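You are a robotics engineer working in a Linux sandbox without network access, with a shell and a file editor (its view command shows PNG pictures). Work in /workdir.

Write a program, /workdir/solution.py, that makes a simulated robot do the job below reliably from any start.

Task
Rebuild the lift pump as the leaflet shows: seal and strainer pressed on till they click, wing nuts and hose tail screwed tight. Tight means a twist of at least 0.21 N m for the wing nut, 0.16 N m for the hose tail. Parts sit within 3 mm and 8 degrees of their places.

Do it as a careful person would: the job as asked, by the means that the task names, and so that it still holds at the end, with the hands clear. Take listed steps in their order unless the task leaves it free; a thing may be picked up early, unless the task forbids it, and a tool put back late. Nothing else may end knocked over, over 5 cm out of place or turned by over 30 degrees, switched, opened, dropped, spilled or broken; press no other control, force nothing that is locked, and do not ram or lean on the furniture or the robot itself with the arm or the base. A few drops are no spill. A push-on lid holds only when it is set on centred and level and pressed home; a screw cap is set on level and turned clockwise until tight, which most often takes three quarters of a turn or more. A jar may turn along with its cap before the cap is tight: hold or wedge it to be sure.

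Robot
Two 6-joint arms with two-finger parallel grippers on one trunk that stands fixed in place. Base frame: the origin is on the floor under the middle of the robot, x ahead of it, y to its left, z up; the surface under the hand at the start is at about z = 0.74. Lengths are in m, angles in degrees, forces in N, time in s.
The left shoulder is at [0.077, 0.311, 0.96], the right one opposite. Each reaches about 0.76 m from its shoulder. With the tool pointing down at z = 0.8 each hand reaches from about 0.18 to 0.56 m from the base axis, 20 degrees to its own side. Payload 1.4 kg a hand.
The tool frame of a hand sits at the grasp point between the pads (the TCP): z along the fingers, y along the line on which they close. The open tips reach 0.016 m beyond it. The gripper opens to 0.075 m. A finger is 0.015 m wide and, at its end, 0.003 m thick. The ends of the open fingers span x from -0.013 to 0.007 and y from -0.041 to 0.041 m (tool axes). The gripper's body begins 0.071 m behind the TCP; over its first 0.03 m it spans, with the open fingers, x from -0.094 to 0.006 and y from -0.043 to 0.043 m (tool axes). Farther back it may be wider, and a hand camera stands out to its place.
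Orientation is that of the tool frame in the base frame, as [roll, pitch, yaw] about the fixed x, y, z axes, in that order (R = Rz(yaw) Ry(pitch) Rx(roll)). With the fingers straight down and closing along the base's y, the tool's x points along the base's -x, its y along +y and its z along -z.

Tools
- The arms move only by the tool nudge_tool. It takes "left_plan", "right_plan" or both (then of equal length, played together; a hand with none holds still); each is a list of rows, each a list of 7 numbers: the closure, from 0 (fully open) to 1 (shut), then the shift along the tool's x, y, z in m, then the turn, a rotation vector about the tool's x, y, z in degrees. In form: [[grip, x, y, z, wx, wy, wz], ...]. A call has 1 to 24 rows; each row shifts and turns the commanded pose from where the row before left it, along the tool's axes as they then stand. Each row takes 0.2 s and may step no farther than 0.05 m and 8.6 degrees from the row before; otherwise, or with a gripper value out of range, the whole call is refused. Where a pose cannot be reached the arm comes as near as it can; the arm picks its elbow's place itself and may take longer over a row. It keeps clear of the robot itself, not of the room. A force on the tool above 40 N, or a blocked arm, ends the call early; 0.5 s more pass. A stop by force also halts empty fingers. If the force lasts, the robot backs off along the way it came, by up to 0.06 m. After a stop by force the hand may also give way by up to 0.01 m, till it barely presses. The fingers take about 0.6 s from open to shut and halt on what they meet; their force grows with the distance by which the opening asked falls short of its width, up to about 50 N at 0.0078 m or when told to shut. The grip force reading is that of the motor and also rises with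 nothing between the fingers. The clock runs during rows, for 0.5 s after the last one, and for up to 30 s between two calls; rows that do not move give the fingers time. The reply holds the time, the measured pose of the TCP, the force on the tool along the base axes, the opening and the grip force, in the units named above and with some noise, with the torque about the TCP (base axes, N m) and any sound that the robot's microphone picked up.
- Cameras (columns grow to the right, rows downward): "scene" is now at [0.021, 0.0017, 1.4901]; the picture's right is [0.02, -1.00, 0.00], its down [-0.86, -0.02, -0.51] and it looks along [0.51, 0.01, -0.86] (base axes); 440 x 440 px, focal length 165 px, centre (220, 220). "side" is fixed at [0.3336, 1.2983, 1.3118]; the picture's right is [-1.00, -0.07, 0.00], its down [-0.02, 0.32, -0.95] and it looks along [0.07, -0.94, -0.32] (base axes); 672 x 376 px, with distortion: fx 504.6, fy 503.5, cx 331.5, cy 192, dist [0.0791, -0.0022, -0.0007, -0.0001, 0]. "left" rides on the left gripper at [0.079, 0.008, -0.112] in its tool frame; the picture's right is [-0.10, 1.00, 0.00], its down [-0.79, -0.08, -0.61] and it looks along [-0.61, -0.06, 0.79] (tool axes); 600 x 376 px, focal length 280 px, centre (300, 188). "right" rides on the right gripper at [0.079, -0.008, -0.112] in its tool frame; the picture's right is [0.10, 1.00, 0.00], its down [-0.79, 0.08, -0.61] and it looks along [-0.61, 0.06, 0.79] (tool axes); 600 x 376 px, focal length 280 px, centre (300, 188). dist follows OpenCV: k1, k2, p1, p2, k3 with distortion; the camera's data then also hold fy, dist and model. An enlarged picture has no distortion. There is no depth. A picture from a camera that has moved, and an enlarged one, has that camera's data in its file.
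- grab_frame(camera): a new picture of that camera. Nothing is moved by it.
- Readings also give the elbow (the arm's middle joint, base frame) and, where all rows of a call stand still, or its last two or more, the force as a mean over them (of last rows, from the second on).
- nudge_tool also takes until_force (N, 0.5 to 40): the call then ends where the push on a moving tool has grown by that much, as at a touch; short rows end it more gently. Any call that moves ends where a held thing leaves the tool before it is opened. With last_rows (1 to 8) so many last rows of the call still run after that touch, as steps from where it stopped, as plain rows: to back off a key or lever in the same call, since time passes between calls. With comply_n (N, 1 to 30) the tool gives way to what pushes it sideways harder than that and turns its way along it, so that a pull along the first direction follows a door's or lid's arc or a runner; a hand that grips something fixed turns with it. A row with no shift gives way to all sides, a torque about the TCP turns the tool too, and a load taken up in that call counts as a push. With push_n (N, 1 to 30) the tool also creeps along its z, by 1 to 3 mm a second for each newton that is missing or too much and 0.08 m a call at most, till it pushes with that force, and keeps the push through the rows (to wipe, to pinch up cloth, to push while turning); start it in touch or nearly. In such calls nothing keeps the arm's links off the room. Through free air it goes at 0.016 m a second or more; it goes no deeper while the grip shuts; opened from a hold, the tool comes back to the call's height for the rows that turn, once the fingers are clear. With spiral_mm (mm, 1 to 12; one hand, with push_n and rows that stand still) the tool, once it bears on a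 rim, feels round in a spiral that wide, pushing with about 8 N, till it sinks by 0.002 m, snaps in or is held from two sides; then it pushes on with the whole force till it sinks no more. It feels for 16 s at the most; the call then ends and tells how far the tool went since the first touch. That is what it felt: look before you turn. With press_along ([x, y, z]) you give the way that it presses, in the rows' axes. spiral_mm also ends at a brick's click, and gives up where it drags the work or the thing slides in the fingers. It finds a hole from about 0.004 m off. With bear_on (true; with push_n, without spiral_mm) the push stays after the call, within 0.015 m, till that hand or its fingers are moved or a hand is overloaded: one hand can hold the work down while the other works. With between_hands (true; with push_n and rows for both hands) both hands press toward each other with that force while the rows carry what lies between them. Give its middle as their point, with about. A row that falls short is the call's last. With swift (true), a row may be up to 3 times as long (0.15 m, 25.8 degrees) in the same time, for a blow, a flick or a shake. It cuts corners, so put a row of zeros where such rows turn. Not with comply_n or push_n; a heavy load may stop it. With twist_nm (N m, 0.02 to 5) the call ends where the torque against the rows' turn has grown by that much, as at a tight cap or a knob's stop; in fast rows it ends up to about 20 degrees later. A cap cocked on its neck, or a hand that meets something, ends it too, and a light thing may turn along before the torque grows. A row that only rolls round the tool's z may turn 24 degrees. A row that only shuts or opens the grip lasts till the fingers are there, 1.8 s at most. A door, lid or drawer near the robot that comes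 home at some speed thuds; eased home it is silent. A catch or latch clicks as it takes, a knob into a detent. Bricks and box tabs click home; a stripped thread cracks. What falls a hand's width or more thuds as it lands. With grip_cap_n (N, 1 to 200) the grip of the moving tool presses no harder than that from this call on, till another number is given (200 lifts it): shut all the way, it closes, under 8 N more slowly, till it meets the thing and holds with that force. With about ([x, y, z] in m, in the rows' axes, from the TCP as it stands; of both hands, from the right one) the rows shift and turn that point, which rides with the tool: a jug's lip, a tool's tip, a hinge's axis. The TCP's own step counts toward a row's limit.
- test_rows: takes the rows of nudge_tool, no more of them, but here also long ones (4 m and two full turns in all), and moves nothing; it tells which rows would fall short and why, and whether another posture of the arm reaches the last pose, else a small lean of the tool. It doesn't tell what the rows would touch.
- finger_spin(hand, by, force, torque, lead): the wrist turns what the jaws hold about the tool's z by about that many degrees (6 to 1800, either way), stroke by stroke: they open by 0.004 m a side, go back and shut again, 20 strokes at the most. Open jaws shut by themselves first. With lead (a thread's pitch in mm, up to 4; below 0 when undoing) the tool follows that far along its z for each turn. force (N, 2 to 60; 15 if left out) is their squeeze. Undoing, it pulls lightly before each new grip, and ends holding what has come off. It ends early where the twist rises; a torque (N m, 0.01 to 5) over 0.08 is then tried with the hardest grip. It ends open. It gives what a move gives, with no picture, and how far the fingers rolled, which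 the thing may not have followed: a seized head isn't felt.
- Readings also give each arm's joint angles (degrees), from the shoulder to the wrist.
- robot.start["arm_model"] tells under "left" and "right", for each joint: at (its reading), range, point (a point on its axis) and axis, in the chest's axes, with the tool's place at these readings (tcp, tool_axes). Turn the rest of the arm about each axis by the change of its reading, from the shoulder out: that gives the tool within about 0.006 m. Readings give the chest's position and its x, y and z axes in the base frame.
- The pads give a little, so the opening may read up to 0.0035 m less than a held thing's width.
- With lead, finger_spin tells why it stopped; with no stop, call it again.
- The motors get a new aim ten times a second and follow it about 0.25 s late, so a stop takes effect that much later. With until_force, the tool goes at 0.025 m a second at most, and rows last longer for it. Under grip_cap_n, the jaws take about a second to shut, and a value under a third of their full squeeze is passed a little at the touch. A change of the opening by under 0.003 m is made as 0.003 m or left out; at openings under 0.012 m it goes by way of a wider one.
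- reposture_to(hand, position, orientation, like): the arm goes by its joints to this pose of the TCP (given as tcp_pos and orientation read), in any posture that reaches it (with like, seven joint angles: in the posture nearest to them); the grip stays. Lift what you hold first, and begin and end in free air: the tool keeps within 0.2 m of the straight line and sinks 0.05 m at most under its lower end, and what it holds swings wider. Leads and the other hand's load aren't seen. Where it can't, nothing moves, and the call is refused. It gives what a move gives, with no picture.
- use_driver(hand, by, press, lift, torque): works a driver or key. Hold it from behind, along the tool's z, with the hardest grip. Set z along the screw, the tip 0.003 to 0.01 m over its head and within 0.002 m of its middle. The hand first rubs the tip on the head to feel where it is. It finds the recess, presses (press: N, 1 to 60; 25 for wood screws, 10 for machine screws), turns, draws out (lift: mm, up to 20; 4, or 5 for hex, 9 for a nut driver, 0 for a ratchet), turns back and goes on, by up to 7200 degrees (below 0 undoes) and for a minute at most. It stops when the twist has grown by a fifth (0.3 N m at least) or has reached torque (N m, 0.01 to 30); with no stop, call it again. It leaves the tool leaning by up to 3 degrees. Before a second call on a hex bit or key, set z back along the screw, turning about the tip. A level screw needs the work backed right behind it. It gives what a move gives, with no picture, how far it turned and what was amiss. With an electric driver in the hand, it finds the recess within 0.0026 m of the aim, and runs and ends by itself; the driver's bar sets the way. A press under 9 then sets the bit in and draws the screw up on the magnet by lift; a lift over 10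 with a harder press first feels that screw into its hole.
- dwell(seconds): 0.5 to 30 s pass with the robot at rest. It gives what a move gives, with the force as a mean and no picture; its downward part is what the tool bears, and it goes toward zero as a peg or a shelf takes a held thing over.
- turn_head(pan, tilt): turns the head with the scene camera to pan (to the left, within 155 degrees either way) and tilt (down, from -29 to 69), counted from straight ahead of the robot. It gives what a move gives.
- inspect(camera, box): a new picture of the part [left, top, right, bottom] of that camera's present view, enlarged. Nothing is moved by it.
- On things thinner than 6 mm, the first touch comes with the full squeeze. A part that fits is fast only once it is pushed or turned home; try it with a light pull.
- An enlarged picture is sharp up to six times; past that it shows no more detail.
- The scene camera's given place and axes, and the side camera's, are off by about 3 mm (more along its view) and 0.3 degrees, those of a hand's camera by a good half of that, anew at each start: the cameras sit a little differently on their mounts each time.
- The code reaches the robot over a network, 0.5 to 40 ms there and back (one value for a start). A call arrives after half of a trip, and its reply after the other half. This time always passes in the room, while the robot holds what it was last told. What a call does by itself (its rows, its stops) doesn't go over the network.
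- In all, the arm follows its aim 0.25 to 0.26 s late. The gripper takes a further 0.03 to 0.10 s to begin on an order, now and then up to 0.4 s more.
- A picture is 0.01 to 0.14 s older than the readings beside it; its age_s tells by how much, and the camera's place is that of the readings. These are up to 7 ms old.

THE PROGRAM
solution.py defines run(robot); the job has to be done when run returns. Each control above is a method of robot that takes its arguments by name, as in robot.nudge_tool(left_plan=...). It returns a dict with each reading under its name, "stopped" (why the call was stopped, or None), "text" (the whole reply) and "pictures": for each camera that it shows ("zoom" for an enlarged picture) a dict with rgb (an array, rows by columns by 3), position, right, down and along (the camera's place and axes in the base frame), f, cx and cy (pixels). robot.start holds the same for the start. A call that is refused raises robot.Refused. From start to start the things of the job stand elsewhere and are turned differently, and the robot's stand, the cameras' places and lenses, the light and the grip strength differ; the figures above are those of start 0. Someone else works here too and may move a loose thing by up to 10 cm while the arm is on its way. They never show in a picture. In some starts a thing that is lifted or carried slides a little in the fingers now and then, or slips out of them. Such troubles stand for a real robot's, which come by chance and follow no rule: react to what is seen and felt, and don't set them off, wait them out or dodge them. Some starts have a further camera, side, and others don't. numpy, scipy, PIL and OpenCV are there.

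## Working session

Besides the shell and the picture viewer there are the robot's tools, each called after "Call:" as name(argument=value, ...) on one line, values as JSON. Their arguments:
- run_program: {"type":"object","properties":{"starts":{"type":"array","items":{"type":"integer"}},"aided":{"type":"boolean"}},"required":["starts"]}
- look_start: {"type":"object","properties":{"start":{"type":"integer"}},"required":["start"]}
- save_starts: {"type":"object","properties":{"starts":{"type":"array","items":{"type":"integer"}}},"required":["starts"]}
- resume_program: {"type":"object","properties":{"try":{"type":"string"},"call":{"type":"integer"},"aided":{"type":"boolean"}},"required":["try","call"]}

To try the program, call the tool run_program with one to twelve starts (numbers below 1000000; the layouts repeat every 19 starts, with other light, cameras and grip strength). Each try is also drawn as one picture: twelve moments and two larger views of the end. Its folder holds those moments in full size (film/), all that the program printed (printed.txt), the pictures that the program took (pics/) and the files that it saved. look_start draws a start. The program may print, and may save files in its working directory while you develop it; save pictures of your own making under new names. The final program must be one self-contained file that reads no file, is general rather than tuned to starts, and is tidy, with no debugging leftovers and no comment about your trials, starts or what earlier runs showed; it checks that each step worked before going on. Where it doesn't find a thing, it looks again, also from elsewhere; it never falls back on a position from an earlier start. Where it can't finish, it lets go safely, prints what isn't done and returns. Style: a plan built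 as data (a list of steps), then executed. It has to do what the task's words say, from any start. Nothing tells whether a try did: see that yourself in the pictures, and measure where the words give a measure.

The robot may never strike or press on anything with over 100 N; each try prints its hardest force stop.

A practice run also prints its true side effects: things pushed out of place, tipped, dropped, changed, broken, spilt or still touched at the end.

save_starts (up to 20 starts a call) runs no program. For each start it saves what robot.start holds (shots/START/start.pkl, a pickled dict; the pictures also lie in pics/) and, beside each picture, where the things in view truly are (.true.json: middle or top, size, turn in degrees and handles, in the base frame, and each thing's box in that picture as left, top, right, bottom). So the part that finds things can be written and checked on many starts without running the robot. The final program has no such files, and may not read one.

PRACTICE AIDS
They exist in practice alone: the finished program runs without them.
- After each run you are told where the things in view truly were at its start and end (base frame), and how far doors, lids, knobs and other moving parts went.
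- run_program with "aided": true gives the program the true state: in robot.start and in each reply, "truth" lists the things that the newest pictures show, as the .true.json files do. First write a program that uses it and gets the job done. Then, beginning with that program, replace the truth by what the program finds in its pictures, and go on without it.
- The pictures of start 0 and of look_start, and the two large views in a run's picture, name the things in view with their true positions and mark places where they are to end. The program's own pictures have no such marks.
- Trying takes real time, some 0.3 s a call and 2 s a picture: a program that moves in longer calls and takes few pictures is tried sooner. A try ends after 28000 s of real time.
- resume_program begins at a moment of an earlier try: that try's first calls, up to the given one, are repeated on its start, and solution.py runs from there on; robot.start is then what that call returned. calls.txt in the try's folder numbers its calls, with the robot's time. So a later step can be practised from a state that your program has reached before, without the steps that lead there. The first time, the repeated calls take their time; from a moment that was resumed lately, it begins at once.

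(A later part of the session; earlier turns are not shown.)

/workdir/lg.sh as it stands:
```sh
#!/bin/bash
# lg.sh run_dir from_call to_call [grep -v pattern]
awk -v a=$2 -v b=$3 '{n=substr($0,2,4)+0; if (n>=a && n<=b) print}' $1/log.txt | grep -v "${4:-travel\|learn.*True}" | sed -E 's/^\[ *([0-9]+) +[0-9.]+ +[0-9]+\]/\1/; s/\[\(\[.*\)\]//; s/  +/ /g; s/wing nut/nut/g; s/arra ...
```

```bash
cd /workdir; W=170 ./lg.sh runs/028_start17 400 480; echo ......; W=170 ./lg.sh runs/028_start17 590 660
```

```text
403 on seat nut True 0.46 [ 0.06 0.03 6.32 0.95 0.16 52.84] .6] yaw -38 tilt 20 side 1 o079
403 SCREW
409 on seat nut True 0.34 [-0.26 0.15 6.95 -0.82 0.38 49.69] 0.1] yaw 75 tilt 15 side 0 o080
413 on seat nut True 0.32 [-0.84 0.51 7.89 -1.22 -0.55 23.5 ] 1.5] yaw 74 tilt 15 side 0 o081
417 on seat nut True 0.34 [-0.99 0.4 7.38 -1.56 -0.38 16.96] 2.3] yaw 75 tilt 15 side 0 o082
421 on seat nut True 0.35 [-0.78 0.38 7.07 -1.4 -0.09 17.04] 0.6] yaw 75 tilt 15 side 0 o083
425 on seat nut True 0.38 [-1.09 0.63 5.84 -0.67 0.24 15.69] 0.7] yaw 75 tilt 15 side 0 o084
429 on seat nut True 0.36 [-0.94 0.52 5.73 -0.86 0.19 16.06] 0.2] yaw 75 tilt 15 side 0 o085
433 on seat nut True 0.36 [-0.73 0.41 5.27 -1.38 -0.09 18.88] 9.5] yaw 75 tilt 15 side 0 o086
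437 on seat nut True 0.36 [-0.9 0.6 4.31 -0.58 0.11 17.76] 9.7] yaw 75 tilt 15 side 0 o087
441 on seat nut True 0.35 [-0.69 0.55 3.6 -0.65 -0.17 17.74] 9.1] yaw 75 tilt 15 side 0 o088
445 on seat nut True 0.35 [-0.33 0.34 3.97 -0.63 0.38 19.43] 7.8] yaw 75 tilt 15 side 0 o089
449 on seat nut True 0.35 [-0.84 0.54 3.22 -0.99 0.06 18.17] .4] yaw 75 tilt 15 side -0 o090
453 on seat nut True 0.38 [-0.69 0.48 2.42 -0.63 -0.12 19.05] 8.2] yaw 75 tilt 15 side 0 o091
454 <nudge_tool {'swift': True}> stopped in row 14 (left hand): the held thing left the tool; the commanded pose is now the measured one
454 !! run Stopped stopped in row 14 (left hand): the held thing left the tool; the commanded pose is now the measured one
454 RECOVER
459 STEP 5 nut again 2
463 on seat nut True 0.34 [ 0.08 0.07 1.05 0.72 1.56 133.14] 4] yaw -35 tilt 21 side -0 o092
463 SCREW
468 on seat nut True 0.40 [ -0.58 0.45 1.71 -0.57 -0.16 132.61] 5.6] yaw 75 tilt 15 side 0 o093
470 <nudge_tool {'twist_nm': 0.15, 'swift': True}> stopped in row 2 (left hand): the torque grew by the amount asked; the commanded pose is now the measured one
470 !! run Stopped stopped in row 2 (left hand): the torque grew by the amount asked; the commanded pose is now the measured one
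471 lag 2.71 twist 0.28 open 28.1
472 lag 3.89 twist 0.36 open 28.1
473 lag 0.18 twist -0.05 open 28.1
474 lag 0.21 twist -0.05 open 42.2
475 tighten True
479 on seat nut True 0.49 [ 0.07 0.23 0.98 0.26 0.01 133.39] .4] yaw 54 tilt 15 side -0 o094
479 STEP 6 nut again 0
479 LOCATE nut
......
590 set down nut mid [350. 150. 761.] tilt 90 yaw -72
590 LOCATE nut
595 sight True nut mid [349.8 153.9 759.8] tilt 117 yaw 111 moved [ 0.83 4.02 3.07 161.44 56.07 -40.72] ['0.19/0.59/0.34', '0.40/0.60/0.58'] o115
595 choose ('left', 'p [352.6 154.9 772.8] yaw 24 tilt 0 side 0', 'w 29/45', ([ 3, 0, 13]), 'detour', 'rough', 'c34 0.4s')
598 sight True nut mid [350. 154.7 759.5] tilt 119 yaw 110 moved [ 0.4 0.69 0.02 3.17 3.53 -0.84] ['0.30/0.44/0.37'] o116
598 choose ('left', 'p [352.3 155.5 771.5] yaw 20 tilt 1 side 0', 'w 29/45', ([ 0. , 0. , 13.5]), 'detour', '', 'c38 0.2s')
598 TAKE nut mid [350. 154.7 759.5] tilt 119 yaw 110
601 sight False nut mid [350. 154.7 759.5] tilt 119 yaw 110 moved [0. 0. 0. 0. 0. 0.] ['0.40/0.15/0.29'] o117
603 grip left 0.0 -> 28.5
605 held True nut 0.38 [ 1.18 -0.32 2.01 0.02 -0.85 -0.92] open 28.5 world nut mid [349.9 156.4 798.6] tilt 118 yaw -69 o118
605 SET DOWN
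611 set down nut mid [350. 150. 761.] tilt 90 yaw -72
611 LOCATE nut
616 sight True nut mid [346.3 154.5 761. ] tilt 90 yaw 108 moved [ -3.7 4.44 -0. 168.53 53.73 0.17] ['0.32/0.75/0.62', '0.32/0.75/0.63'] o119
616 choose ('left', 'p [350.4 156.5 773.8] yaw 18 tilt -20 side -3', 'w 29/45', ([-3. , 0. , 12.5]), 'detour', '', 'c23 0.1s')
619 sight True nut mid [346. 155.1 760.7] tilt 91 yaw 108 moved [-0.26 0.58 -0.19 -3.97 -0.36 0.56] ['0.39/0.77/0.66'] o120
619 choose ('left', 'p [350. 158.1 773.3] yaw 18 tilt -21 side -7', 'w 29/39', ([-3. , 0. , 12.5]), 'detour', '', 'c31 0.1s')
620 TAKE nut mid [346. 155.1 760.7] tilt 91 yaw 108
623 sight True nut mid [346.1 154.5 761. ] tilt 92 yaw 110 moved [ 0.2 -0.83 0.44 2.65 1.79 1.31] ['0.34/0.66/0.56'] o121
625 grip left 0.0 -> 27.7
627 held False nut 0.07 [0. 0. 0. 0. 0. 0.] open 27.7 world nut mid [344.6 155.8 801.8] tilt 91 yaw -72 o122
627 SET DOWN
628 <nudge_tool {}> stopped in row 14 (left hand): the held thing left the tool; the commanded pose is now the measured one
628 !! run Stopped stopped in row 14 (left hand): the held thing left the tool; the commanded pose is now the measured one
628 RECOVER
632 STEP 6 nut again 1
636 on seat nut False 0.14 [-0.04 0.12 -1.57 -0.37 0.31 91.74] ] yaw -41 tilt 10 side -0 [] o123
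636 LOCATE nut
646 SURVEY board [394.56 14.07 754. ] -0.1 o124
646 strainer mid [ 369.3 -105.1 765. ] tilt 0 yaw 3
646 hose tail mid [358.2 349.6 752.9] tilt 106 yaw -148
646 poppet mid [440.7 253.2 773.1] tilt 0 yaw 12
646 nut mid [512.3 -30. 761.3] tilt 87 yaw -125
646 runners-up [('strainer', ([271., 174., 771.])), ('hose tail', ([310., 251., 780.]))]
650 sight True nut mid [512.9 -30.6 760.7] tilt 91 yaw -136 moved [ -0.57 -1.89 0.04 -17.62 9.97 -9.85] ['0.20/0.50/0.32', '0.38/0.61/0.41'] o125
650 choose ('left', 'p [508.9 -25.8 772.6] yaw -60 tilt 40 side 0', 'w 28/44', ([ 3, 0, 13]), 'detour', 'rough', 'c26 0.5s')
654 sight True nut mid [512. -31.9 761.2] tilt 90 yaw -136 moved [-0.9 -1.38 0.28 1.28 0.27 -0.62] ['0.40/0.60/0.48'] o126
654 choose ('left', 'p [508.8 -28.2 771.5] yaw -60 tilt 40 side 0', 'w 28/44', ([ 3, 0, 11]), 'detour', 'rough', 'c25 0.4s')
654 TAKE nut mid [512. -31.9 761.2] tilt 90 yaw -136
657 sight True nut mid [512.7 -32.6 761.7] tilt 90 yaw -136 moved [ 0.75 -0.67 0.49 0.1 0.44 0.32] ['0.35/0.50/0.33'] o127
659 grip left 0.0 -> 12.2
```

```bash
cd /workdir; W=200 ./lg.sh runs/028_start17 479 590; cat runs/028_start17/calls.txt | sed -n 450,458p | cut -c1-300
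```

```text
479 on seat nut True 0.49 [ 0.07 0.23 0.98 0.26 0.01 133.39] .4] yaw 54 tilt 15 side -0 o094
479 STEP 6 nut again 0
479 LOCATE nut
484 sight True nut mid [254.2 64.1 746.5] tilt 93 yaw 94 moved [ 0.16 0.02 0.03 -2.03 2.56 -0.26] ['0.31/0.77/0.54', '0.36/0.77/0.69'] o095
484 choose ('left', 'p [251.2 64.3 759. ] yaw 0 tilt 0 side -0', 'w 29/45', ([-3. , 0. , 12.5]), 'detour', 'rough', 'c37 2.8s')
487 sight True nut mid [255.1 65.3 746.3] tilt 93 yaw 94 moved [ 0.86 1.2 -0.18 -0.06 0.17 0.01] ['0.31/0.71/0.62'] o096
487 choose ('left', 'p [252.4 67.1 758.8] yaw -12 tilt 0 side -0', 'w 29/39', ([-3. , 0. , 12.5]), 'detour', 'rough', 'c44 2.7s')
488 TAKE nut mid [255.1 65.3 746.3] tilt 93 yaw 94
491 sight True nut mid [254.8 64.4 747.2] tilt 91 yaw 95 moved [-0.34 -1.01 0.63 -2.82 -2.09 0.76] ['0.39/0.40/0.45'] o097
493 grip left 0.0 -> 27.7
495 held True nut 0.34 [-0.58 -0.22 1.14 2.97 -0.73 -1.56] open 27.7 world nut mid [255.1 65.1 784. ] tilt 94 yaw 95 o098
495 SET DOWN
502 set down nut mid [350. 150. 761.] tilt 90 yaw 124
502 LOCATE nut
507 sight True nut mid [353.2 153.7 759.7] tilt 117 yaw 128 moved [ 4.34 3.98 3.02 -18.07 20.73 3.34] ['0.16/0.58/0.33', '0.39/0.61/0.59'] o099
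507 choose ('left', 'p [355.6 155.5 772.7] yaw 36 tilt -0 side 0', 'w 29/45', ([ 3, 0, 13]), 'detour', 'rough', 'c34 0.5s')
510 sight True nut mid [353. 154.8 759.2] tilt 119 yaw 127 moved [ 0. 1.08 -0.18 0.9 3.08 -0.79] ['0.32/0.45/0.39'] o100
510 choose ('left', 'p [355.1 156.3 771.2] yaw 37 tilt 1 side 0', 'w 29/45', ([ 0. , 0. , 13.5]), 'detour', '', 'c38 0.2s')
510 TAKE nut mid [353. 154.8 759.2] tilt 119 yaw 127
513 sight False nut mid [353. 154.8 759.2] tilt 119 yaw 127 moved [0. 0. 0. 0. 0. 0.] ['0.43/0.25/0.39'] o101
515 grip left 0.0 -> 28.5
517 held True nut 0.43 [ 0.04 -0.39 -0.49 0.83 -1. -1.62] open 28.5 world nut mid [352.7 155.2 798.2] tilt 118 yaw -51 o102
517 SET DOWN
524 set down nut mid [350. 150. 761.] tilt 90 yaw -72
524 LOCATE nut
529 sight True nut mid [351.1 151.9 759.8] tilt 117 yaw 109 moved [ 2.08 2.23 3.01 162.76 53.22 -40.4 ] ['0.12/0.52/0.29', '0.40/0.61/0.59'] o103
529 choose ('left', 'p [354. 152.8 772.8] yaw 24 tilt -0 side 0', 'w 29/45', ([ 3, 0, 13]), 'detour', 'rough', 'c34 0.5s')
532 sight True nut mid [351.3 152.8 759.5] tilt 119 yaw 109 moved [ 0.41 0.74 0.1 3.84 3.58 -0.74] ['0.27/0.45/0.36'] o104
532 choose ('left', 'p [353.7 153.4 771.6] yaw 19 tilt 1 side 1', 'w 29/45', ([ 0. , 0. , 13.5]), 'detour', '', 'c38 0.3s')
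532 TAKE nut mid [351.3 152.8 759.5] tilt 119 yaw 109
535 sight False nut mid [351.3 152.8 759.5] tilt 119 yaw 109 moved [0. 0. 0. 0. 0. 0.] ['0.39/0.19/0.31'] o105
537 grip left 0.0 -> 28.5
539 held True nut 0.39 [-0.01 -0.33 -0.13 1.61 -1.05 -1.5 ] open 28.5 world nut mid [352.5 152. 797.2] tilt 118 yaw -70 o106
539 SET DOWN
546 set down nut mid [350. 150. 761.] tilt 90 yaw -73
546 LOCATE nut
551 sight True nut mid [349.4 151.5 759.8] tilt 117 yaw 109 moved [ 0.37 1.81 3.08 163.58 51.85 -40.79] ['0.18/0.51/0.34', '0.39/0.60/0.57'] o107
551 choose ('left', 'p [352.3 152.4 772.8] yaw 24 tilt 0 side -0', 'w 29/45', ([ 3, 0, 13]), 'detour', 'rough', 'c34 0.5s')
554 sight True nut mid [350.2 152.6 759.5] tilt 119 yaw 108 moved [ 1.02 1.02 -0.04 3.56 3.06 -0.77] ['0.30/0.46/0.39'] o108
554 choose ('left', 'p [352.6 153.2 771.5] yaw 18 tilt 1 side 1', 'w 29/45', ([ 0. , 0. , 13.5]), 'detour', '', 'c39 0.3s')
554 TAKE nut mid [350.2 152.6 759.5] tilt 119 yaw 108
557 sight False nut mid [350.2 152.6 759.5] tilt 119 yaw 108 moved [0. 0. 0. 0. 0. 0.] ['0.40/0.18/0.31'] o109
559 grip left 0.0 -> 28.5
561 held True nut 0.40 [-0.21 -0.35 0.04 1.08 -2.02 -1.53] open 28.5 world nut mid [348.6 154. 797.2] tilt 117 yaw -71 o110
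561 SET DOWN
568 set down nut mid [350. 150. 761.] tilt 90 yaw -72
568 LOCATE nut
573 sight True nut mid [350.2 152.5 759.5] tilt 118 yaw 110 moved [ 1.26 2.73 2.95 161.98 53.94 -41.96] ['0.14/0.48/0.28', '0.39/0.59/0.56'] o111
573 choose ('left', 'p [353.1 153.5 772.5] yaw 24 tilt 0 side 0', 'w 29/45', ([ 3, 0, 13]), 'detour', 'rough', 'c34 0.4s')
576 sight True nut mid [350.7 153.3 759.5] tilt 119 yaw 109 moved [ 0.67 0.63 0.12 3.85 2.52 -0.81] ['0.29/0.46/0.38'] o112
576 choose ('left', 'p [353.1 154. 771.5] yaw 19 tilt 1 side 1', 'w 29/45', ([ 0. , 0. , 13.5]), 'detour', '', 'c38 0.3s')
576 TAKE nut mid [350.7 153.3 759.5] tilt 119 yaw 109
579 sight False nut mid [350.7 153.3 759.5] tilt 119 yaw 109 moved [0. 0. 0. 0. 0. 0.] ['0.39/0.17/0.29'] o113
581 grip left 0.0 -> 28.5
583 held True nut 0.42 [-0.21 -0.47 -0.08 1.9 -1.72 -2.54] open 28.5 world nut mid [350. 155.2 797.5] tilt 117 yaw -68 o114
583 SET DOWN
590 set down nut mid [350. 150. 761.] tilt 90 yaw -72
590 LOCATE nut
450 626.1 s nudge_tool
451 630.0 s nudge_tool
452 630.1 s inspect
453 630.2 s inspect
454 636.2 s nudge_tool
455 636.9 s nudge_tool
456 637.9 s nudge_tool
457 638.6 s reposture_to
458 639.9 s nudge_tool
```

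```bash
cd /workdir; for s in 1 6 11 17; do echo "=== $s"; W=175 ./lg.sh runs/028_start$s 0 2000 | awk '/TAKE nut/{t=$0} /held .* nut/{h=$0} /set down nut/{print "  ", c; print "  ", h; print $0; f=1} /choose/{c=$0} f&&/sight/{print "   ->", $0; f=0}' | sed -E 's/moved.*\] \[/[/; s/nut mid//; s/world//' | cut -c1-140; done | head -120; grep -i "wing nut" all_truth.txt | head -8
```

```text
=== 1
   220 choose ('right', 'p [ 404.4 -124.9 770.7] yaw 72 tilt 50 side -0', 'w 28/44', ([ 3, 0, 13]), 'detour', 'rough', 'c24 0.3s')
   226 held False nut 0.15 [0. 0. 0. 0. 0. 0.] open 11.8   [ 410.5 -116.9 803.5] tilt 91 yaw -20 o039
233 set down  [400. -0. 763.5] tilt 0 yaw 23
   -> 238 sight True  [394. 5.3 763.6] tilt 1 yaw 112 ['0.07/0.33/0.13', '0.36/0.39/0.40'] o040
=== 6
   187 choose ('right', 'p [ 234.6 -224.1 760.2] yaw 27 tilt -1 side 5', 'w 29/45', ([ 3, 0, 13]), 'detour', '', 'c35 0.1s')
   194 held True nut 0.35 [-1.59 0.35 -1.02 1.8 2.01 -0.95] open 28.4   [ 237.5 -222.5 786.8] tilt 88 yaw -62 o036
201 set down  [ 375. -125. 761.] tilt 90 yaw -76
   -> 206 sight True  [ 374.2 -124.2 760.9] tilt 90 yaw -75 ['0.23/0.64/0.49', '0.28/0.64/0.52'] o037
   250 choose ('left', 'p [508.4 143.1 773. ] yaw -84 tilt 20 side -0', 'w 21/37', ([ 0. , 0. , 12.5]), 'detour', 'rough', 'c34 0.3s')
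   257 held True nut 0.41 [-1.02 1.93 0.61 2.24 4.52 -2.63] open 13.6   [508.4 138.9 797.7] tilt 98 yaw 93 o049
263 set down  [350. -75. 761.] tilt 90 yaw 73
   -> 268 sight False  [350. -75. 761.] tilt 90 yaw 73 ['0.01/0.00/-0.19', '0.25/0.32/0.23'] o050
   382 choose ('right', 'p [ 405.8 -100. 773.6] yaw -27 tilt 20 side 4', 'w 29/45', ([ 3, 0, 13]), 'detour', '', 'c36 0.5s')
   389 held False nut 0.06 [0. 0. 0. 0. 0. 0.] open 12.1   [414.6 -99.6 798.8] tilt 90 yaw -117 o075
396 set down  [ 300. -125. 763.5] tilt 0 yaw 13
   -> 401 sight True  [ 296.8 -105.4 763.5] tilt 0 yaw 123 ['0.06/0.18/0.05', '0.36/0.46/0.44'] o076
=== 11
   192 choose ('right', 'p [ 468.9 -276. 764.7] yaw 52 tilt 50 side 22', 'w 29/45', ([-2, 0, 9]), 'detour', '', 'c29 0.1s')
   199 held True nut 0.40 [-1.53 -0.54 0.91 4.91 -0.55 -1.38] open 28.5   [ 474.1 -264.8 799.8] tilt 89 yaw -41 o037
205 set down  [ 350. -125. 763.5] tilt 0 yaw -103
   -> 210 sight True  [ 351.6 -126.9 763.4] tilt 0 yaw -103 ['0.28/0.51/0.39', '0.27/0.52/0.38'] o038
   341 choose ('right', 'p [288.5 -56.5 758. ] yaw 60 tilt 40 side 0', 'w 28/44', ([ 3, 0, 13]), 'detour', 'rough', 'c27 0.5s')
   348 held True nut 0.47 [-2.46 0.62 0.05 -0.65 -0.44 -1.18] open 27.3   [291.8 -51.2 785.6] tilt 91 yaw -44 o065
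355 set down  [350. -0. 763.5] tilt 0 yaw 24
   -> 360 sight True  [350.2 5.6 763.5] tilt 0 yaw 24 ['0.33/0.45/0.40', '0.35/0.45/0.42'] o066
   500 choose ('left', 'p [ 421.4 -105.6 770.3] yaw -24 tilt 50 side 0', 'w 28/44', ([ 3, 0, 11]), 'detour', 'rough', 'c23 0.5s')
   507 held False nut 0.19 [0. 0. 0. 0. 0. 0.] open 13.6   [ 428.9 -112.5 804.6] tilt 90 yaw -109 o094
513 set down  [350. 0. 763.5] tilt 0 yaw 119
   -> 518 sight True  [336.8 11.5 759.7] tilt 117 yaw -132 ['0.11/0.23/0.18', '0.47/0.77/0.77'] o095
   522 choose ('right', 'p [334.8 13.4 771.8] yaw 140 tilt 2 side 1', 'w 29/45', ([ 0. , 0. , 13.5]), 'detour', '', 'c38 0.3s')
   529 held True nut 0.45 [ 1.66 0.01 -1.06 2.97 -0.6 -1.81] open 28.5   [334.1 10.2 797.5] tilt 117 yaw 52 o098
536 set down  [350. -25. 761.] tilt 90 yaw 13
   -> 541 sight True  [347.9 -27.2 761.2] tilt 89 yaw 13 ['0.40/0.77/0.65', '0.37/0.73/0.64'] o099
   548 choose ('left', 'p [346.6 -23.6 770.4] yaw -72 tilt 50 side 0', 'w 28/44', ([ 3, 0, 11]), 'detour', 'rough', 'c23 0.9s')
   554 held True nut 0.35 [ 3.66 -2.39 -0.64 9.13 11.41 -11.35] open 14.3   [344.3 -29.4 800. ] tilt 80 yaw 12 o103
560 set down  [350. -25. 763.5] tilt 0 yaw -47
   -> 565 sight True  [344.2 -35.3 763.5] tilt 0 yaw 55 ['0.15/0.34/0.21', '0.31/0.41/0.38'] o104
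=== 17
   213 choose ('right', 'p [ 361.9 -303.8 758.2] yaw 84 tilt -0 side 0', 'w 29/45', ([-1, 0, 11]), 'detour', 'rough', 'c31 0.4s')
   220 held True nut 0.38 [-1.51 -0.06 0.38 0.19 1.17 -1.71] open 27.7   [ 361.8 -302.3 784.8] tilt 90 yaw -179 o039
227 set down  [ 400. -175. 763.5] tilt 0 yaw 93
   -> 232 sight True  [ 389.6 -175.7 763.5] tilt 0 yaw -5 ['0.12/0.31/0.16', '0.24/0.49/0.34'] o040
   340 choose ('right', 'p [438.1 -78.4 771.5] yaw 60 tilt 50 side 0', 'w 28/44', ([ 3, 0, 13]), 'detour', 'rough', 'c23 0.9s')
   347 held True nut 0.32 [ -2.71 0.79 -1.01 -17.13 14.43 17.72] open 12.2   [444. -70.7 806.2] tilt 76 yaw -27 o066
354 set down  [ 350. -175. 763.5] tilt 0 yaw -83
   -> 359 sight True  [ 350.6 -175.8 763.4] tilt 0 yaw 30 ['0.11/0.34/0.16', '0.26/0.60/0.39'] o067
   487 choose ('left', 'p [252.4 67.1 758.8] yaw -12 tilt 0 side -0', 'w 29/39', ([-3. , 0. , 12.5]), 'detour', 'rough', 'c44 2.7s')
   495 held True nut 0.34 [-0.58 -0.22 1.14 2.97 -0.73 -1.56] open 27.7   [255.1 65.1 784. ] tilt 94 yaw 95 o098
502 set down  [350. 150. 761.] tilt 90 yaw 124
   -> 507 sight True  [353.2 153.7 759.7] tilt 117 yaw 128 ['0.16/0.58/0.33', '0.39/0.61/0.59'] o099
   510 choose ('left', 'p [355.1 156.3 771.2] yaw 37 tilt 1 side 0', 'w 29/45', ([ 0. , 0. , 13.5]), 'detour', '', 'c38 0.2s')
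   517 held True nut 0.43 [ 0.04 -0.39 -0.49 0.83 -1. -1.62] open 28.5   [352.7 155.2 798.2] tilt 118 yaw -51 o102
524 set down  [350. 150. 761.] tilt 90 yaw -72
   -> 529 sight True  [351.1 151.9 759.8] tilt 117 yaw 109 ['0.12/0.52/0.29', '0.40/0.61/0.59'] o103
   532 choose ('left', 'p [353.7 153.4 771.6] yaw 19 tilt 1 side 1', 'w 29/45', ([ 0. , 0. , 13.5]), 'detour', '', 'c38 0.3s')
   539 held True nut 0.39 [-0.01 -0.33 -0.13 1.61 -1.05 -1.5 ] open 28.5   [352.5 152. 797.2] tilt 118 yaw -70 o106
546 set down  [350. 150. 761.] tilt 90 yaw -73
   -> 551 sight True  [349.4 151.5 759.8] tilt 117 yaw 109 ['0.18/0.51/0.34', '0.39/0.60/0.57'] o107
   554 choose ('left', 'p [352.6 153.2 771.5] yaw 18 tilt 1 side 1', 'w 29/45', ([ 0. , 0. , 13.5]), 'detour', '', 'c39 0.3s')
   561 held True nut 0.40 [-0.21 -0.35 0.04 1.08 -2.02 -1.53] open 28.5   [348.6 154. 797.2] tilt 117 yaw -71 o110
568 set down  [350. 150. 761.] tilt 90 yaw -72
   -> 573 sight True  [350.2 152.5 759.5] tilt 118 yaw 110 ['0.14/0.48/0.28', '0.39/0.59/0.56'] o111
   576 choose ('left', 'p [353.1 154. 771.5] yaw 19 tilt 1 side 1', 'w 29/45', ([ 0. , 0. , 13.5]), 'detour', '', 'c38 0.3s')
   583 held True nut 0.42 [-0.21 -0.47 -0.08 1.9 -1.72 -2.54] open 28.5   [350. 155.2 797.5] tilt 117 yaw -68 o114
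590 set down  [350. 150. 761.] tilt 90 yaw -72
   -> 595 sight True  [349.8 153.9 759.8] tilt 117 yaw 111 ['0.19/0.59/0.34', '0.40/0.60/0.58'] o115
   598 choose ('left', 'p [352.3 155.5 771.5] yaw 20 tilt 1 side 0', 'w 29/45', ([ 0. , 0. , 13.5]), 'detour', '', 'c38 0.2s')
   605 held True nut 0.38 [ 1.18 -0.32 2.01 0.02 -0.85 -0.92] open 28.5   [349.9 156.4 798.6] tilt 118 yaw -69 o118
611 set down  [350. 150. 761.] tilt 90 yaw -72
   -> 616 sight True  [346.3 154.5 761. ] tilt 90 yaw 108 ['0.32/0.75/0.62', '0.32/0.75/0.63'] o119
   654 choose ('left', 'p [508.8 -28.2 771.5] yaw -60 tilt 40 side 0', 'w 28/44', ([ 3, 0, 11]), 'detour', 'rough', 'c25 0.4s')
   661 held False nut 0.21 [0. 0. 0. 0. 0. 0.] open 12.2   [517. -34.1 802.3] tilt 91 yaw -136 o128
668 set down  [300. 25. 763.5] tilt 0 yaw -172
   -> 673 sight True  [297.1 20. 763.3] tilt 1 yaw 59 ['0.16/0.31/0.21', '0.28/0.48/0.38'] o129
```

```bash
cd /workdir; for s in 1 6 11 17; do echo "=== $s"; ./lg.sh runs/028_start$s 0 2000 | awk '/on seat/{s=$0} /!! run Stopped.*torque/{print ""; print s; printf "   "} /lag/{printf "%s/%s/%s ", $3,$5,$7} /tighten/{printf "%s", $3} /held thing left/{printf "LEFT "}' | sed -E 's/\] .*yaw/] yaw/' | cut -c1-420; echo; done
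```

```text
=== 1
-0.25/0.07/12.6 False-0.11/0.10/28.1 False
329 on seat nut True 0.45 [ 0.03 -0.1 0.79 -0.79 -0.81 145.49] yaw 47 tilt 30 side -0 o065
   1.28/0.29/28.3 1.63/0.21/28.3 1.79/0.36/28.3 2.31/0.18/28.3 2.31/0.25/28.3 2.05/0.23/28.3 1.54/0.20/28.1 0.26/0.08/2.7 0.55/0.06/2.7 0.65/0.09/2.7 0.47/0.08/2.7 0.50/0.06/2.7 0.71/0.08/2.7 0.62/0.06/2.7 0.75/0.02/2.7 0.65/0.05/2.7 0.57/0.08/2.7 0.79/0.09/2.7 0.63/0.07/2.7 0.73/0.15/2.7 0.99/0.17/2.7 1.10/0.15/2.7 1.15/0.18/2.7 1.04/0.22/2.7 1.25/0.27/2.9 1.64/0.29/2.9 1.54/0.32/2.9 1.76/0.29/3.2 2.00/0.35/2.9 2.18

=== 6
0.44/0.04/27.9 False
344 on seat nut True 0.36 [-0.31 -0.14 1.21 0.83 -0.22 2.61] yaw 150 tilt 15 side 0 o068
   1.69/0.08/27.9 2.15/0.25/27.9 2.43/0.37/27.9 2.62/0.28/27.9 2.98/0.38/27.9 2.89/0.49/27.9 2.96/0.46/27.9 3.21/0.40/27.9 0.26/-0.06/27.9 0.40/-0.04/42.0 True0.31/0.09/27.9 False
489 on seat nut True 0.43 [ 0.09 0.1 1.12 0.72 -0.38 109.95] yaw 75 tilt 15 side 0 o098
   2.23/0.16/27.9 2.63/0.27/27.9 2.74/0.34/27.9 3.03/0.39/27.9 3.16/0.34/27.9 0.32/-0.04/27.9 0.43/-0.02/41.8 True0.36/0.08/27.9 False
580 on seat nut True 0.45 [ 0.13 0.11 1.4 0.59 0.15 103.71] yaw 69 tilt 15 side 0 o117
   1.88/0.12/27.7 2.15/0.25/27.7 2.56/0.33/27.7 2.61/0.41/27.7 3.09/0.33/27.7 3.14/0.45/27.7 0.20/-0.04/27.7 0.17/-0.01/41.8 True
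710 on seat hose tail True 0.39 [-0.23 -0.01 1.17 -0.03 -0.44 0.92] yaw 77 tilt 15 side 0 o144
   1.96/0.20/28.4 2.25/0.29/28.4 2.29/0.18/28.4 2.85/0.30/28.4 0.29/-0.16/28.4 0.56/-0.03/42.5 True

=== 11

294 on seat nut True 0.52 [-0.26 -0.28 1.42 0.32 -0.23 93.74] yaw 151 tilt 15 side -0 o059
   1.55/0.14/12.1 1.92/0.19/12.1 2.04/0.27/11.8 2.29/0.29/11.8 2.74/0.29/11.8 2.73/0.33/12.1 2.12/0.39/12.1 2.32/0.28/12.4 1.92/0.35/12.4 1.44/0.19/12.1 1.83/0.32/2.8 1.12/0.10/2.8 0.86/0.01/41.8 False
313 on seat nut True 0.45 [ -0.17 -0.09 1.12 0.56 -0.48 111.11] yaw 151 tilt 15 side 0 o060
   1.84/0.21/11.8 1.87/0.20/11.8 1.60/0.28/12.1 1.15/0.20/11.8 2.20/0.32/2.8 2.52/0.35/3.1 2.70/0.42/3.1 2.84/0.49/3.1 2.87/0.53/3.4 2.88/0.56/3.7 3.18/0.51/4.3 1.69/0.31/4.0 0.58/0.02/41.8 True-0.04/0.01/11.8 False0.13/0.09/28.2 False
454 on seat nut True 0.42 [ 0.04 0.01 0.61 -0.71 -1. 149.21] yaw 48 tilt 20 side 0 o089
   1.93/0.10/28.2 2.47/0.26/28.2 2.75/0.26/28.2 2.69/0.27/28.2 2.88/0.43/28.2 3.03/0.36/28.2 2.77/0.30/28.2 2.33/0.24/27.6 0.30/0.05/3.4 1.04/0.10/2.8 1.17/0.04/2.8 1.00/0.03/2.8 1.17/0.11/2.8 1.38/0.08/2.8 1.31/0.08/2.8 1.15/0.08/2.8 1.15/0.11/2.8 1.40/0.03/2.8 1.53/0.09/2.8 1.69/0.10/2.8 1.98/0.11/2.8 2.02/0.13/2.8 2.32/0.17/2.8 2.38/0.20/2.8 2.48/0.28/2.8 2.54/0.26/2.8 3.03/0.31/2.8 3.16/0.38/3.1 1.47/0.10/2.8 1.4
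641 on seat nut True 0.54 [ -0.16 0.3 1.1 0.47 -0.1 137.83] yaw 79 tilt 15 side 0 o123
   2.05/0.42/19.2 1.83/0.43/19.2 1.35/0.37/19.2 1.30/0.35/19.5 -0.31/0.09/19.2 LEFT LEFT 
663 on seat nut True 0.47 [ 0.15 0.13 1.73 1.15 0.56 124.4 ] yaw 79 tilt 15 side 0 o125
   2.68/0.34/27.9 4.33/0.61/27.9 0.24/-0.02/27.9 0.13/-0.01/41.8 True
805 on seat hose tail True 0.42 [ 0.2 0.06 1.52 0.1 -0.09 0.07] yaw 85 tilt 15 side 0 o153
   2.05/0.23/29.1 2.21/0.31/29.1 2.56/0.18/29.1 2.55/0.29/29.1 3.84/0.47/29.1 0.43/-0.13/29.1 0.34/-0.04/41.8 True

=== 17

316 on seat nut True 0.47 [-0.2 -0.25 1.51 0.18 -0.38 92.37] yaw 149 tilt 15 side 0 o061
   1.85/0.25/12.2 1.86/0.21/12.2 2.17/0.21/12.2 2.56/0.40/12.2 2.72/0.34/12.2 3.02/0.46/12.2 3.13/0.34/12.2 0.60/-0.04/12.2 0.57/0.01/42.2 TrueLEFT LEFT 
468 on seat nut True 0.40 [ -0.58 0.45 1.71 -0.57 -0.16 132.61] yaw 75 tilt 15 side 0 o093
   2.71/0.28/28.1 3.89/0.36/28.1 0.18/-0.05/28.1 0.21/-0.05/42.2 TrueLEFT LEFT 0.34/0.08/28.1 False
748 on seat nut True 0.36 [-0.04 0.06 1.33 0.19 0.38 11.52] yaw 158 tilt 15 side 0 o146
   1.95/0.30/27.7 3.06/0.33/27.7 3.12/0.40/27.7 0.33/-0.05/27.7 0.23/-0.01/41.8 True
918 on seat hose tail True 0.33 [-0.17 0.24 1.74 -0.24 -0.18 0.12] yaw 76 tilt 15 side 0 o179
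   1.87/0.30/28.1 2.60/0.33/28.1 2.69/0.33/28.1 2.81/0.41/28.1 0.43/-0.06/28.1 0.54/-0.03/42.2 True
```

```bash
cd /workdir; W=190 ./lg.sh runs/028_start1 78 155 "xxx"; echo ....; W=190 ./lg.sh runs/028_start11 720 758
```

```text
78 on seat seal True 0.63 [-0.07 0.05 0.44 -0.23 -0.53 1.29] 4] yaw -28 tilt 20 side -0 o011
78 STEP 1 impeller again 0
78 LOCATE impeller
78 travel left p [433.9 247.4 851.8] yaw -8 tilt -0 side 0
81 learn left True 0.67 n799 [ 0.78 -1.11 0.57 -0.22 -0.14 0.05] q3 89 
82 sight True impeller mid [422.4 246.1 769. ] tilt 0 yaw 2 moved [-4.12 -2.69 7.48 0.14 0.08 0.92] ['0.24/0.87/1.12', '0.47/0.88/1.30'] o012
82 choose ('left', 'p [420.8 246.4 788.2] yaw -13 tilt 20 side 0', 'w 16/32', ([ 3, 0, 13]), 'direct', '', 'c3 1.1s')
83 travel left p [420.8 246.4 833.2] yaw -13 tilt 20 side 0
85 sight True impeller mid [422.4 246.7 768.9] tilt 0 yaw 2 moved [ 0.09 0.59 -0.07 -0.01 -0.09 0.65] ['0.46/0.84/1.16'] o013
85 choose ('left', 'p [420.8 247. 788.2] yaw -13 tilt 20 side 0', 'w 16/32', ([ 3, 0, 13]), 'direct', '', 'c3 0.0s')
85 TAKE impeller mid [422.4 246.7 768.9] tilt 0 yaw 2
88 sight True impeller mid [422.6 246.7 769. ] tilt 0 yaw 2 moved [ 0.15 -0.01 0.11 0. -0.13 0.17] ['0.46/0.69/0.88'] o014
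90 grip left 0.0 -> 14.3
92 held True impeller 0.37 [-1.13 -0.23 -0.55 -2.45 -0.33 -8.02] open 14.3 world impeller mid [421.4 247.4 806.6] tilt 0 yaw 11 o015
92 PUT ON
92 travel left p [495.1 67. 880.9] yaw -23 tilt 20 side 0
94 learn left True 0.74 n607 [ 0.12 0.01 -0.1 0.01 -0. 0.03] q3 72 
95 held True impeller 0.44 [ 0.07 0.1 -0.4 -0.2 -0.43 0.92] open 14.3 world impeller mid [497. 67.4 862.3] tilt 1 yaw -1 o016
97 learn left True 0.66 n620 [ 0.48 0.56 0.48 0.01 -0.05 0.06] q3 74 
98 held True impeller 0.46 [ 0.1 0.06 -0.27 -0.01 -0.07 0.39] open 14.3 world impeller mid [495.8 66.1 847.7] tilt 0 yaw -0 o017
101 settle [-0.67 1.59 -2.37 0.26 0.32 -0.09] tries 3
102 feel_in True [ 0.36 0.83 -0.04] calls 1 F [0.8, -0.6, 1.2]
106 learn left True 0.69 n627 [-0.44 -0.51 -0.02 -0.03 0.01 -0.02] q3 69 
107 on seat impeller True 0.46 [-0.26 0.09 11.16 -2.82 0.97 -0.96] 6] yaw -22 tilt 19 side -0 o018
107 PRESS 27
107 travel left p [497. 66.2 881.8] yaw -28 tilt 20 side 0
109 grip left 9.0 -> 8.6
110 learn left True 0.69 n634 [-0.4 -0.3 -0.23 0.01 0.02 -0.03] q3 72 
111 settle [-0.16 -0.07 -1.28 -0.21 0.31 0. ] tries 1
112 feel_in True [ 0.65 0.23 -1.2 ] calls 1 F [1.3, -0.9, 1.7]
121 pressed 
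122 learn left True 0.68 n608 [ 0.06 -0.19 0.22 -0.01 -0.04 -0.01] q3 68 
123 on seat impeller True 0.23 [-0. 0.01 6.03 -0.47 -1.91 -0.42] 8] yaw -28 tilt 19 side -1 o019
123 PRESS 31
123 travel left p [497. 66.2 876.6] yaw -28 tilt 20 side 0
125 grip left 9.0 -> 8.0
126 learn left True 0.69 n650 [-0.26 0.36 -0.55 0.04 0.04 0.03] q3 73 
127 settle [-0. 0.37 1.01 -0.05 0.14 -0.01] tries 1
131 feel_in False [ 2.93 -2.49 0.42] calls 4 F [0.7, 0.4, -0.1]
131 !! press Trouble the fingertips do not reach the impeller
131 RECOVER
135 STEP 1 impeller again 1
136 travel left p [482.8 84.9 923.3] yaw -53 tilt 20 side 0
138 learn left True 0.66 n666 [ 0.03 0.88 -0.59 0.06 -0. 0.07] q3 70 
139 on seat impeller True 0.47 [-0.06 0.17 8.1 -0.97 -0.05 -1.44] .1] yaw -53 tilt 20 side 0 o020
139 PRESS 27
139 travel left p [497. 66.2 878.7] yaw -28 tilt 20 side 0
141 grip left 9.0 -> 9.9
142 learn left True 0.71 n629 [-0.02 -0.4 0.04 -0.01 0. -0. ] q3 72 
143 settle [ 0.28 0.2 0.68 -0.05 -0.08 0.04] tries 1
144 feel_in True [ 0.53 -0.23 -1.83] calls 1 F [0.3, -0.2, 2.0]
153 pressed 
154 learn left True 0.72 n597 [ 0.05 0.11 0.34 -0.02 -0.04 0.02] q3 70 
155 on seat impeller True 0.48 [ 0.1 0.03 0.17 0.14 -0.07 -1.65] 9] yaw -28 tilt 20 side -0 o021
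155 STEP 2 gasket again 0
155 LOCATE gasket
155 travel left p [524.5 242.3 856.6] yaw -7 tilt 10 side 0
....
720 on seat strainer True 0.44 [ 0.38 -0.26 0.39 0.34 -0.19 -3.04] .6] yaw 40 tilt 24 side -1 o134
720 STEP 8 poppet again 0
720 LOCATE poppet
725 sight True poppet mid [552.6 341.1 746.9] tilt 91 yaw 172 moved [ 0.24 0. 0.34 -1.87 0.23 -0.74] ['0.49/0.85/0.78', '0.50/0.86/0.79'] o135
725 choose ('left', 'p [551.2 355.1 759. ] yaw 82 tilt -21 side -15', 'w 8/18', ([-3. , 0. , 12.5]), 'direct', '', 'c24 0.2s')
728 sight True poppet mid [552.3 342.7 746.5] tilt 92 yaw 173 moved [-0.08 1.61 -0.12 -0.82 0.09 0.83] ['0.46/0.85/0.67'] o136
728 choose ('left', 'p [550.7 356.9 758.4] yaw 83 tilt -22 side -15', 'w 8/14', ([-3. , 0. , 12.5]), 'direct', '', 'c28 0.1s')
729 TAKE poppet mid [552.3 342.7 746.5] tilt 92 yaw 173
732 sight True poppet mid [551.9 342. 747.3] tilt 92 yaw 173 moved [-0.55 -0.75 0.96 -0.47 0.06 -0.39] ['0.53/0.91/0.83'] o137
734 grip left 0.0 -> 7.1
736 held True poppet 0.58 [ 1.66 -0.24 0.17 2.71 1.1 0.7 ] open 7.1 world poppet mid [552.8 341.9 785.1] tilt 93 yaw -17 o138
736 PUT ON
739 held True poppet 0.45 [-0.25 -0.01 0.49 -1.28 -0.04 -0.35] open 7.1 world poppet mid [444.4 83.8 876.4] tilt 0 yaw -30 o139
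742 held True poppet 0.46 [-0.06 -0.02 0.1 -0.27 0.11 -0.11] open 7.1 world poppet mid [443.5 83.1 865.2] tilt 1 yaw -30 o140
745 settle [-0.07 0.22 -1.12 0.02 0.07 0.1 ] tries 3
746 feel_in True [ 0.69 0.06 -1.8 ] calls 1 F [0.5, -1.2, 1.1]
751 on seat poppet True 0.75 [-0.08 -0.19 5.81 0.85 0.29 3.6 ] .7] yaw -29 tilt 72 side 0 o141
751 !! carry_out Trouble the poppet is not home
751 RECOVER
754 STEP 8 poppet again 1
758 on seat poppet True 0.57 [ 0.01 0.13 0.41 0.16 -0.13 0.09] 9.5] yaw -4 tilt 20 side 0 o142
758 STEP 9 hose tail again 0
758 LOCATE hose tail
```

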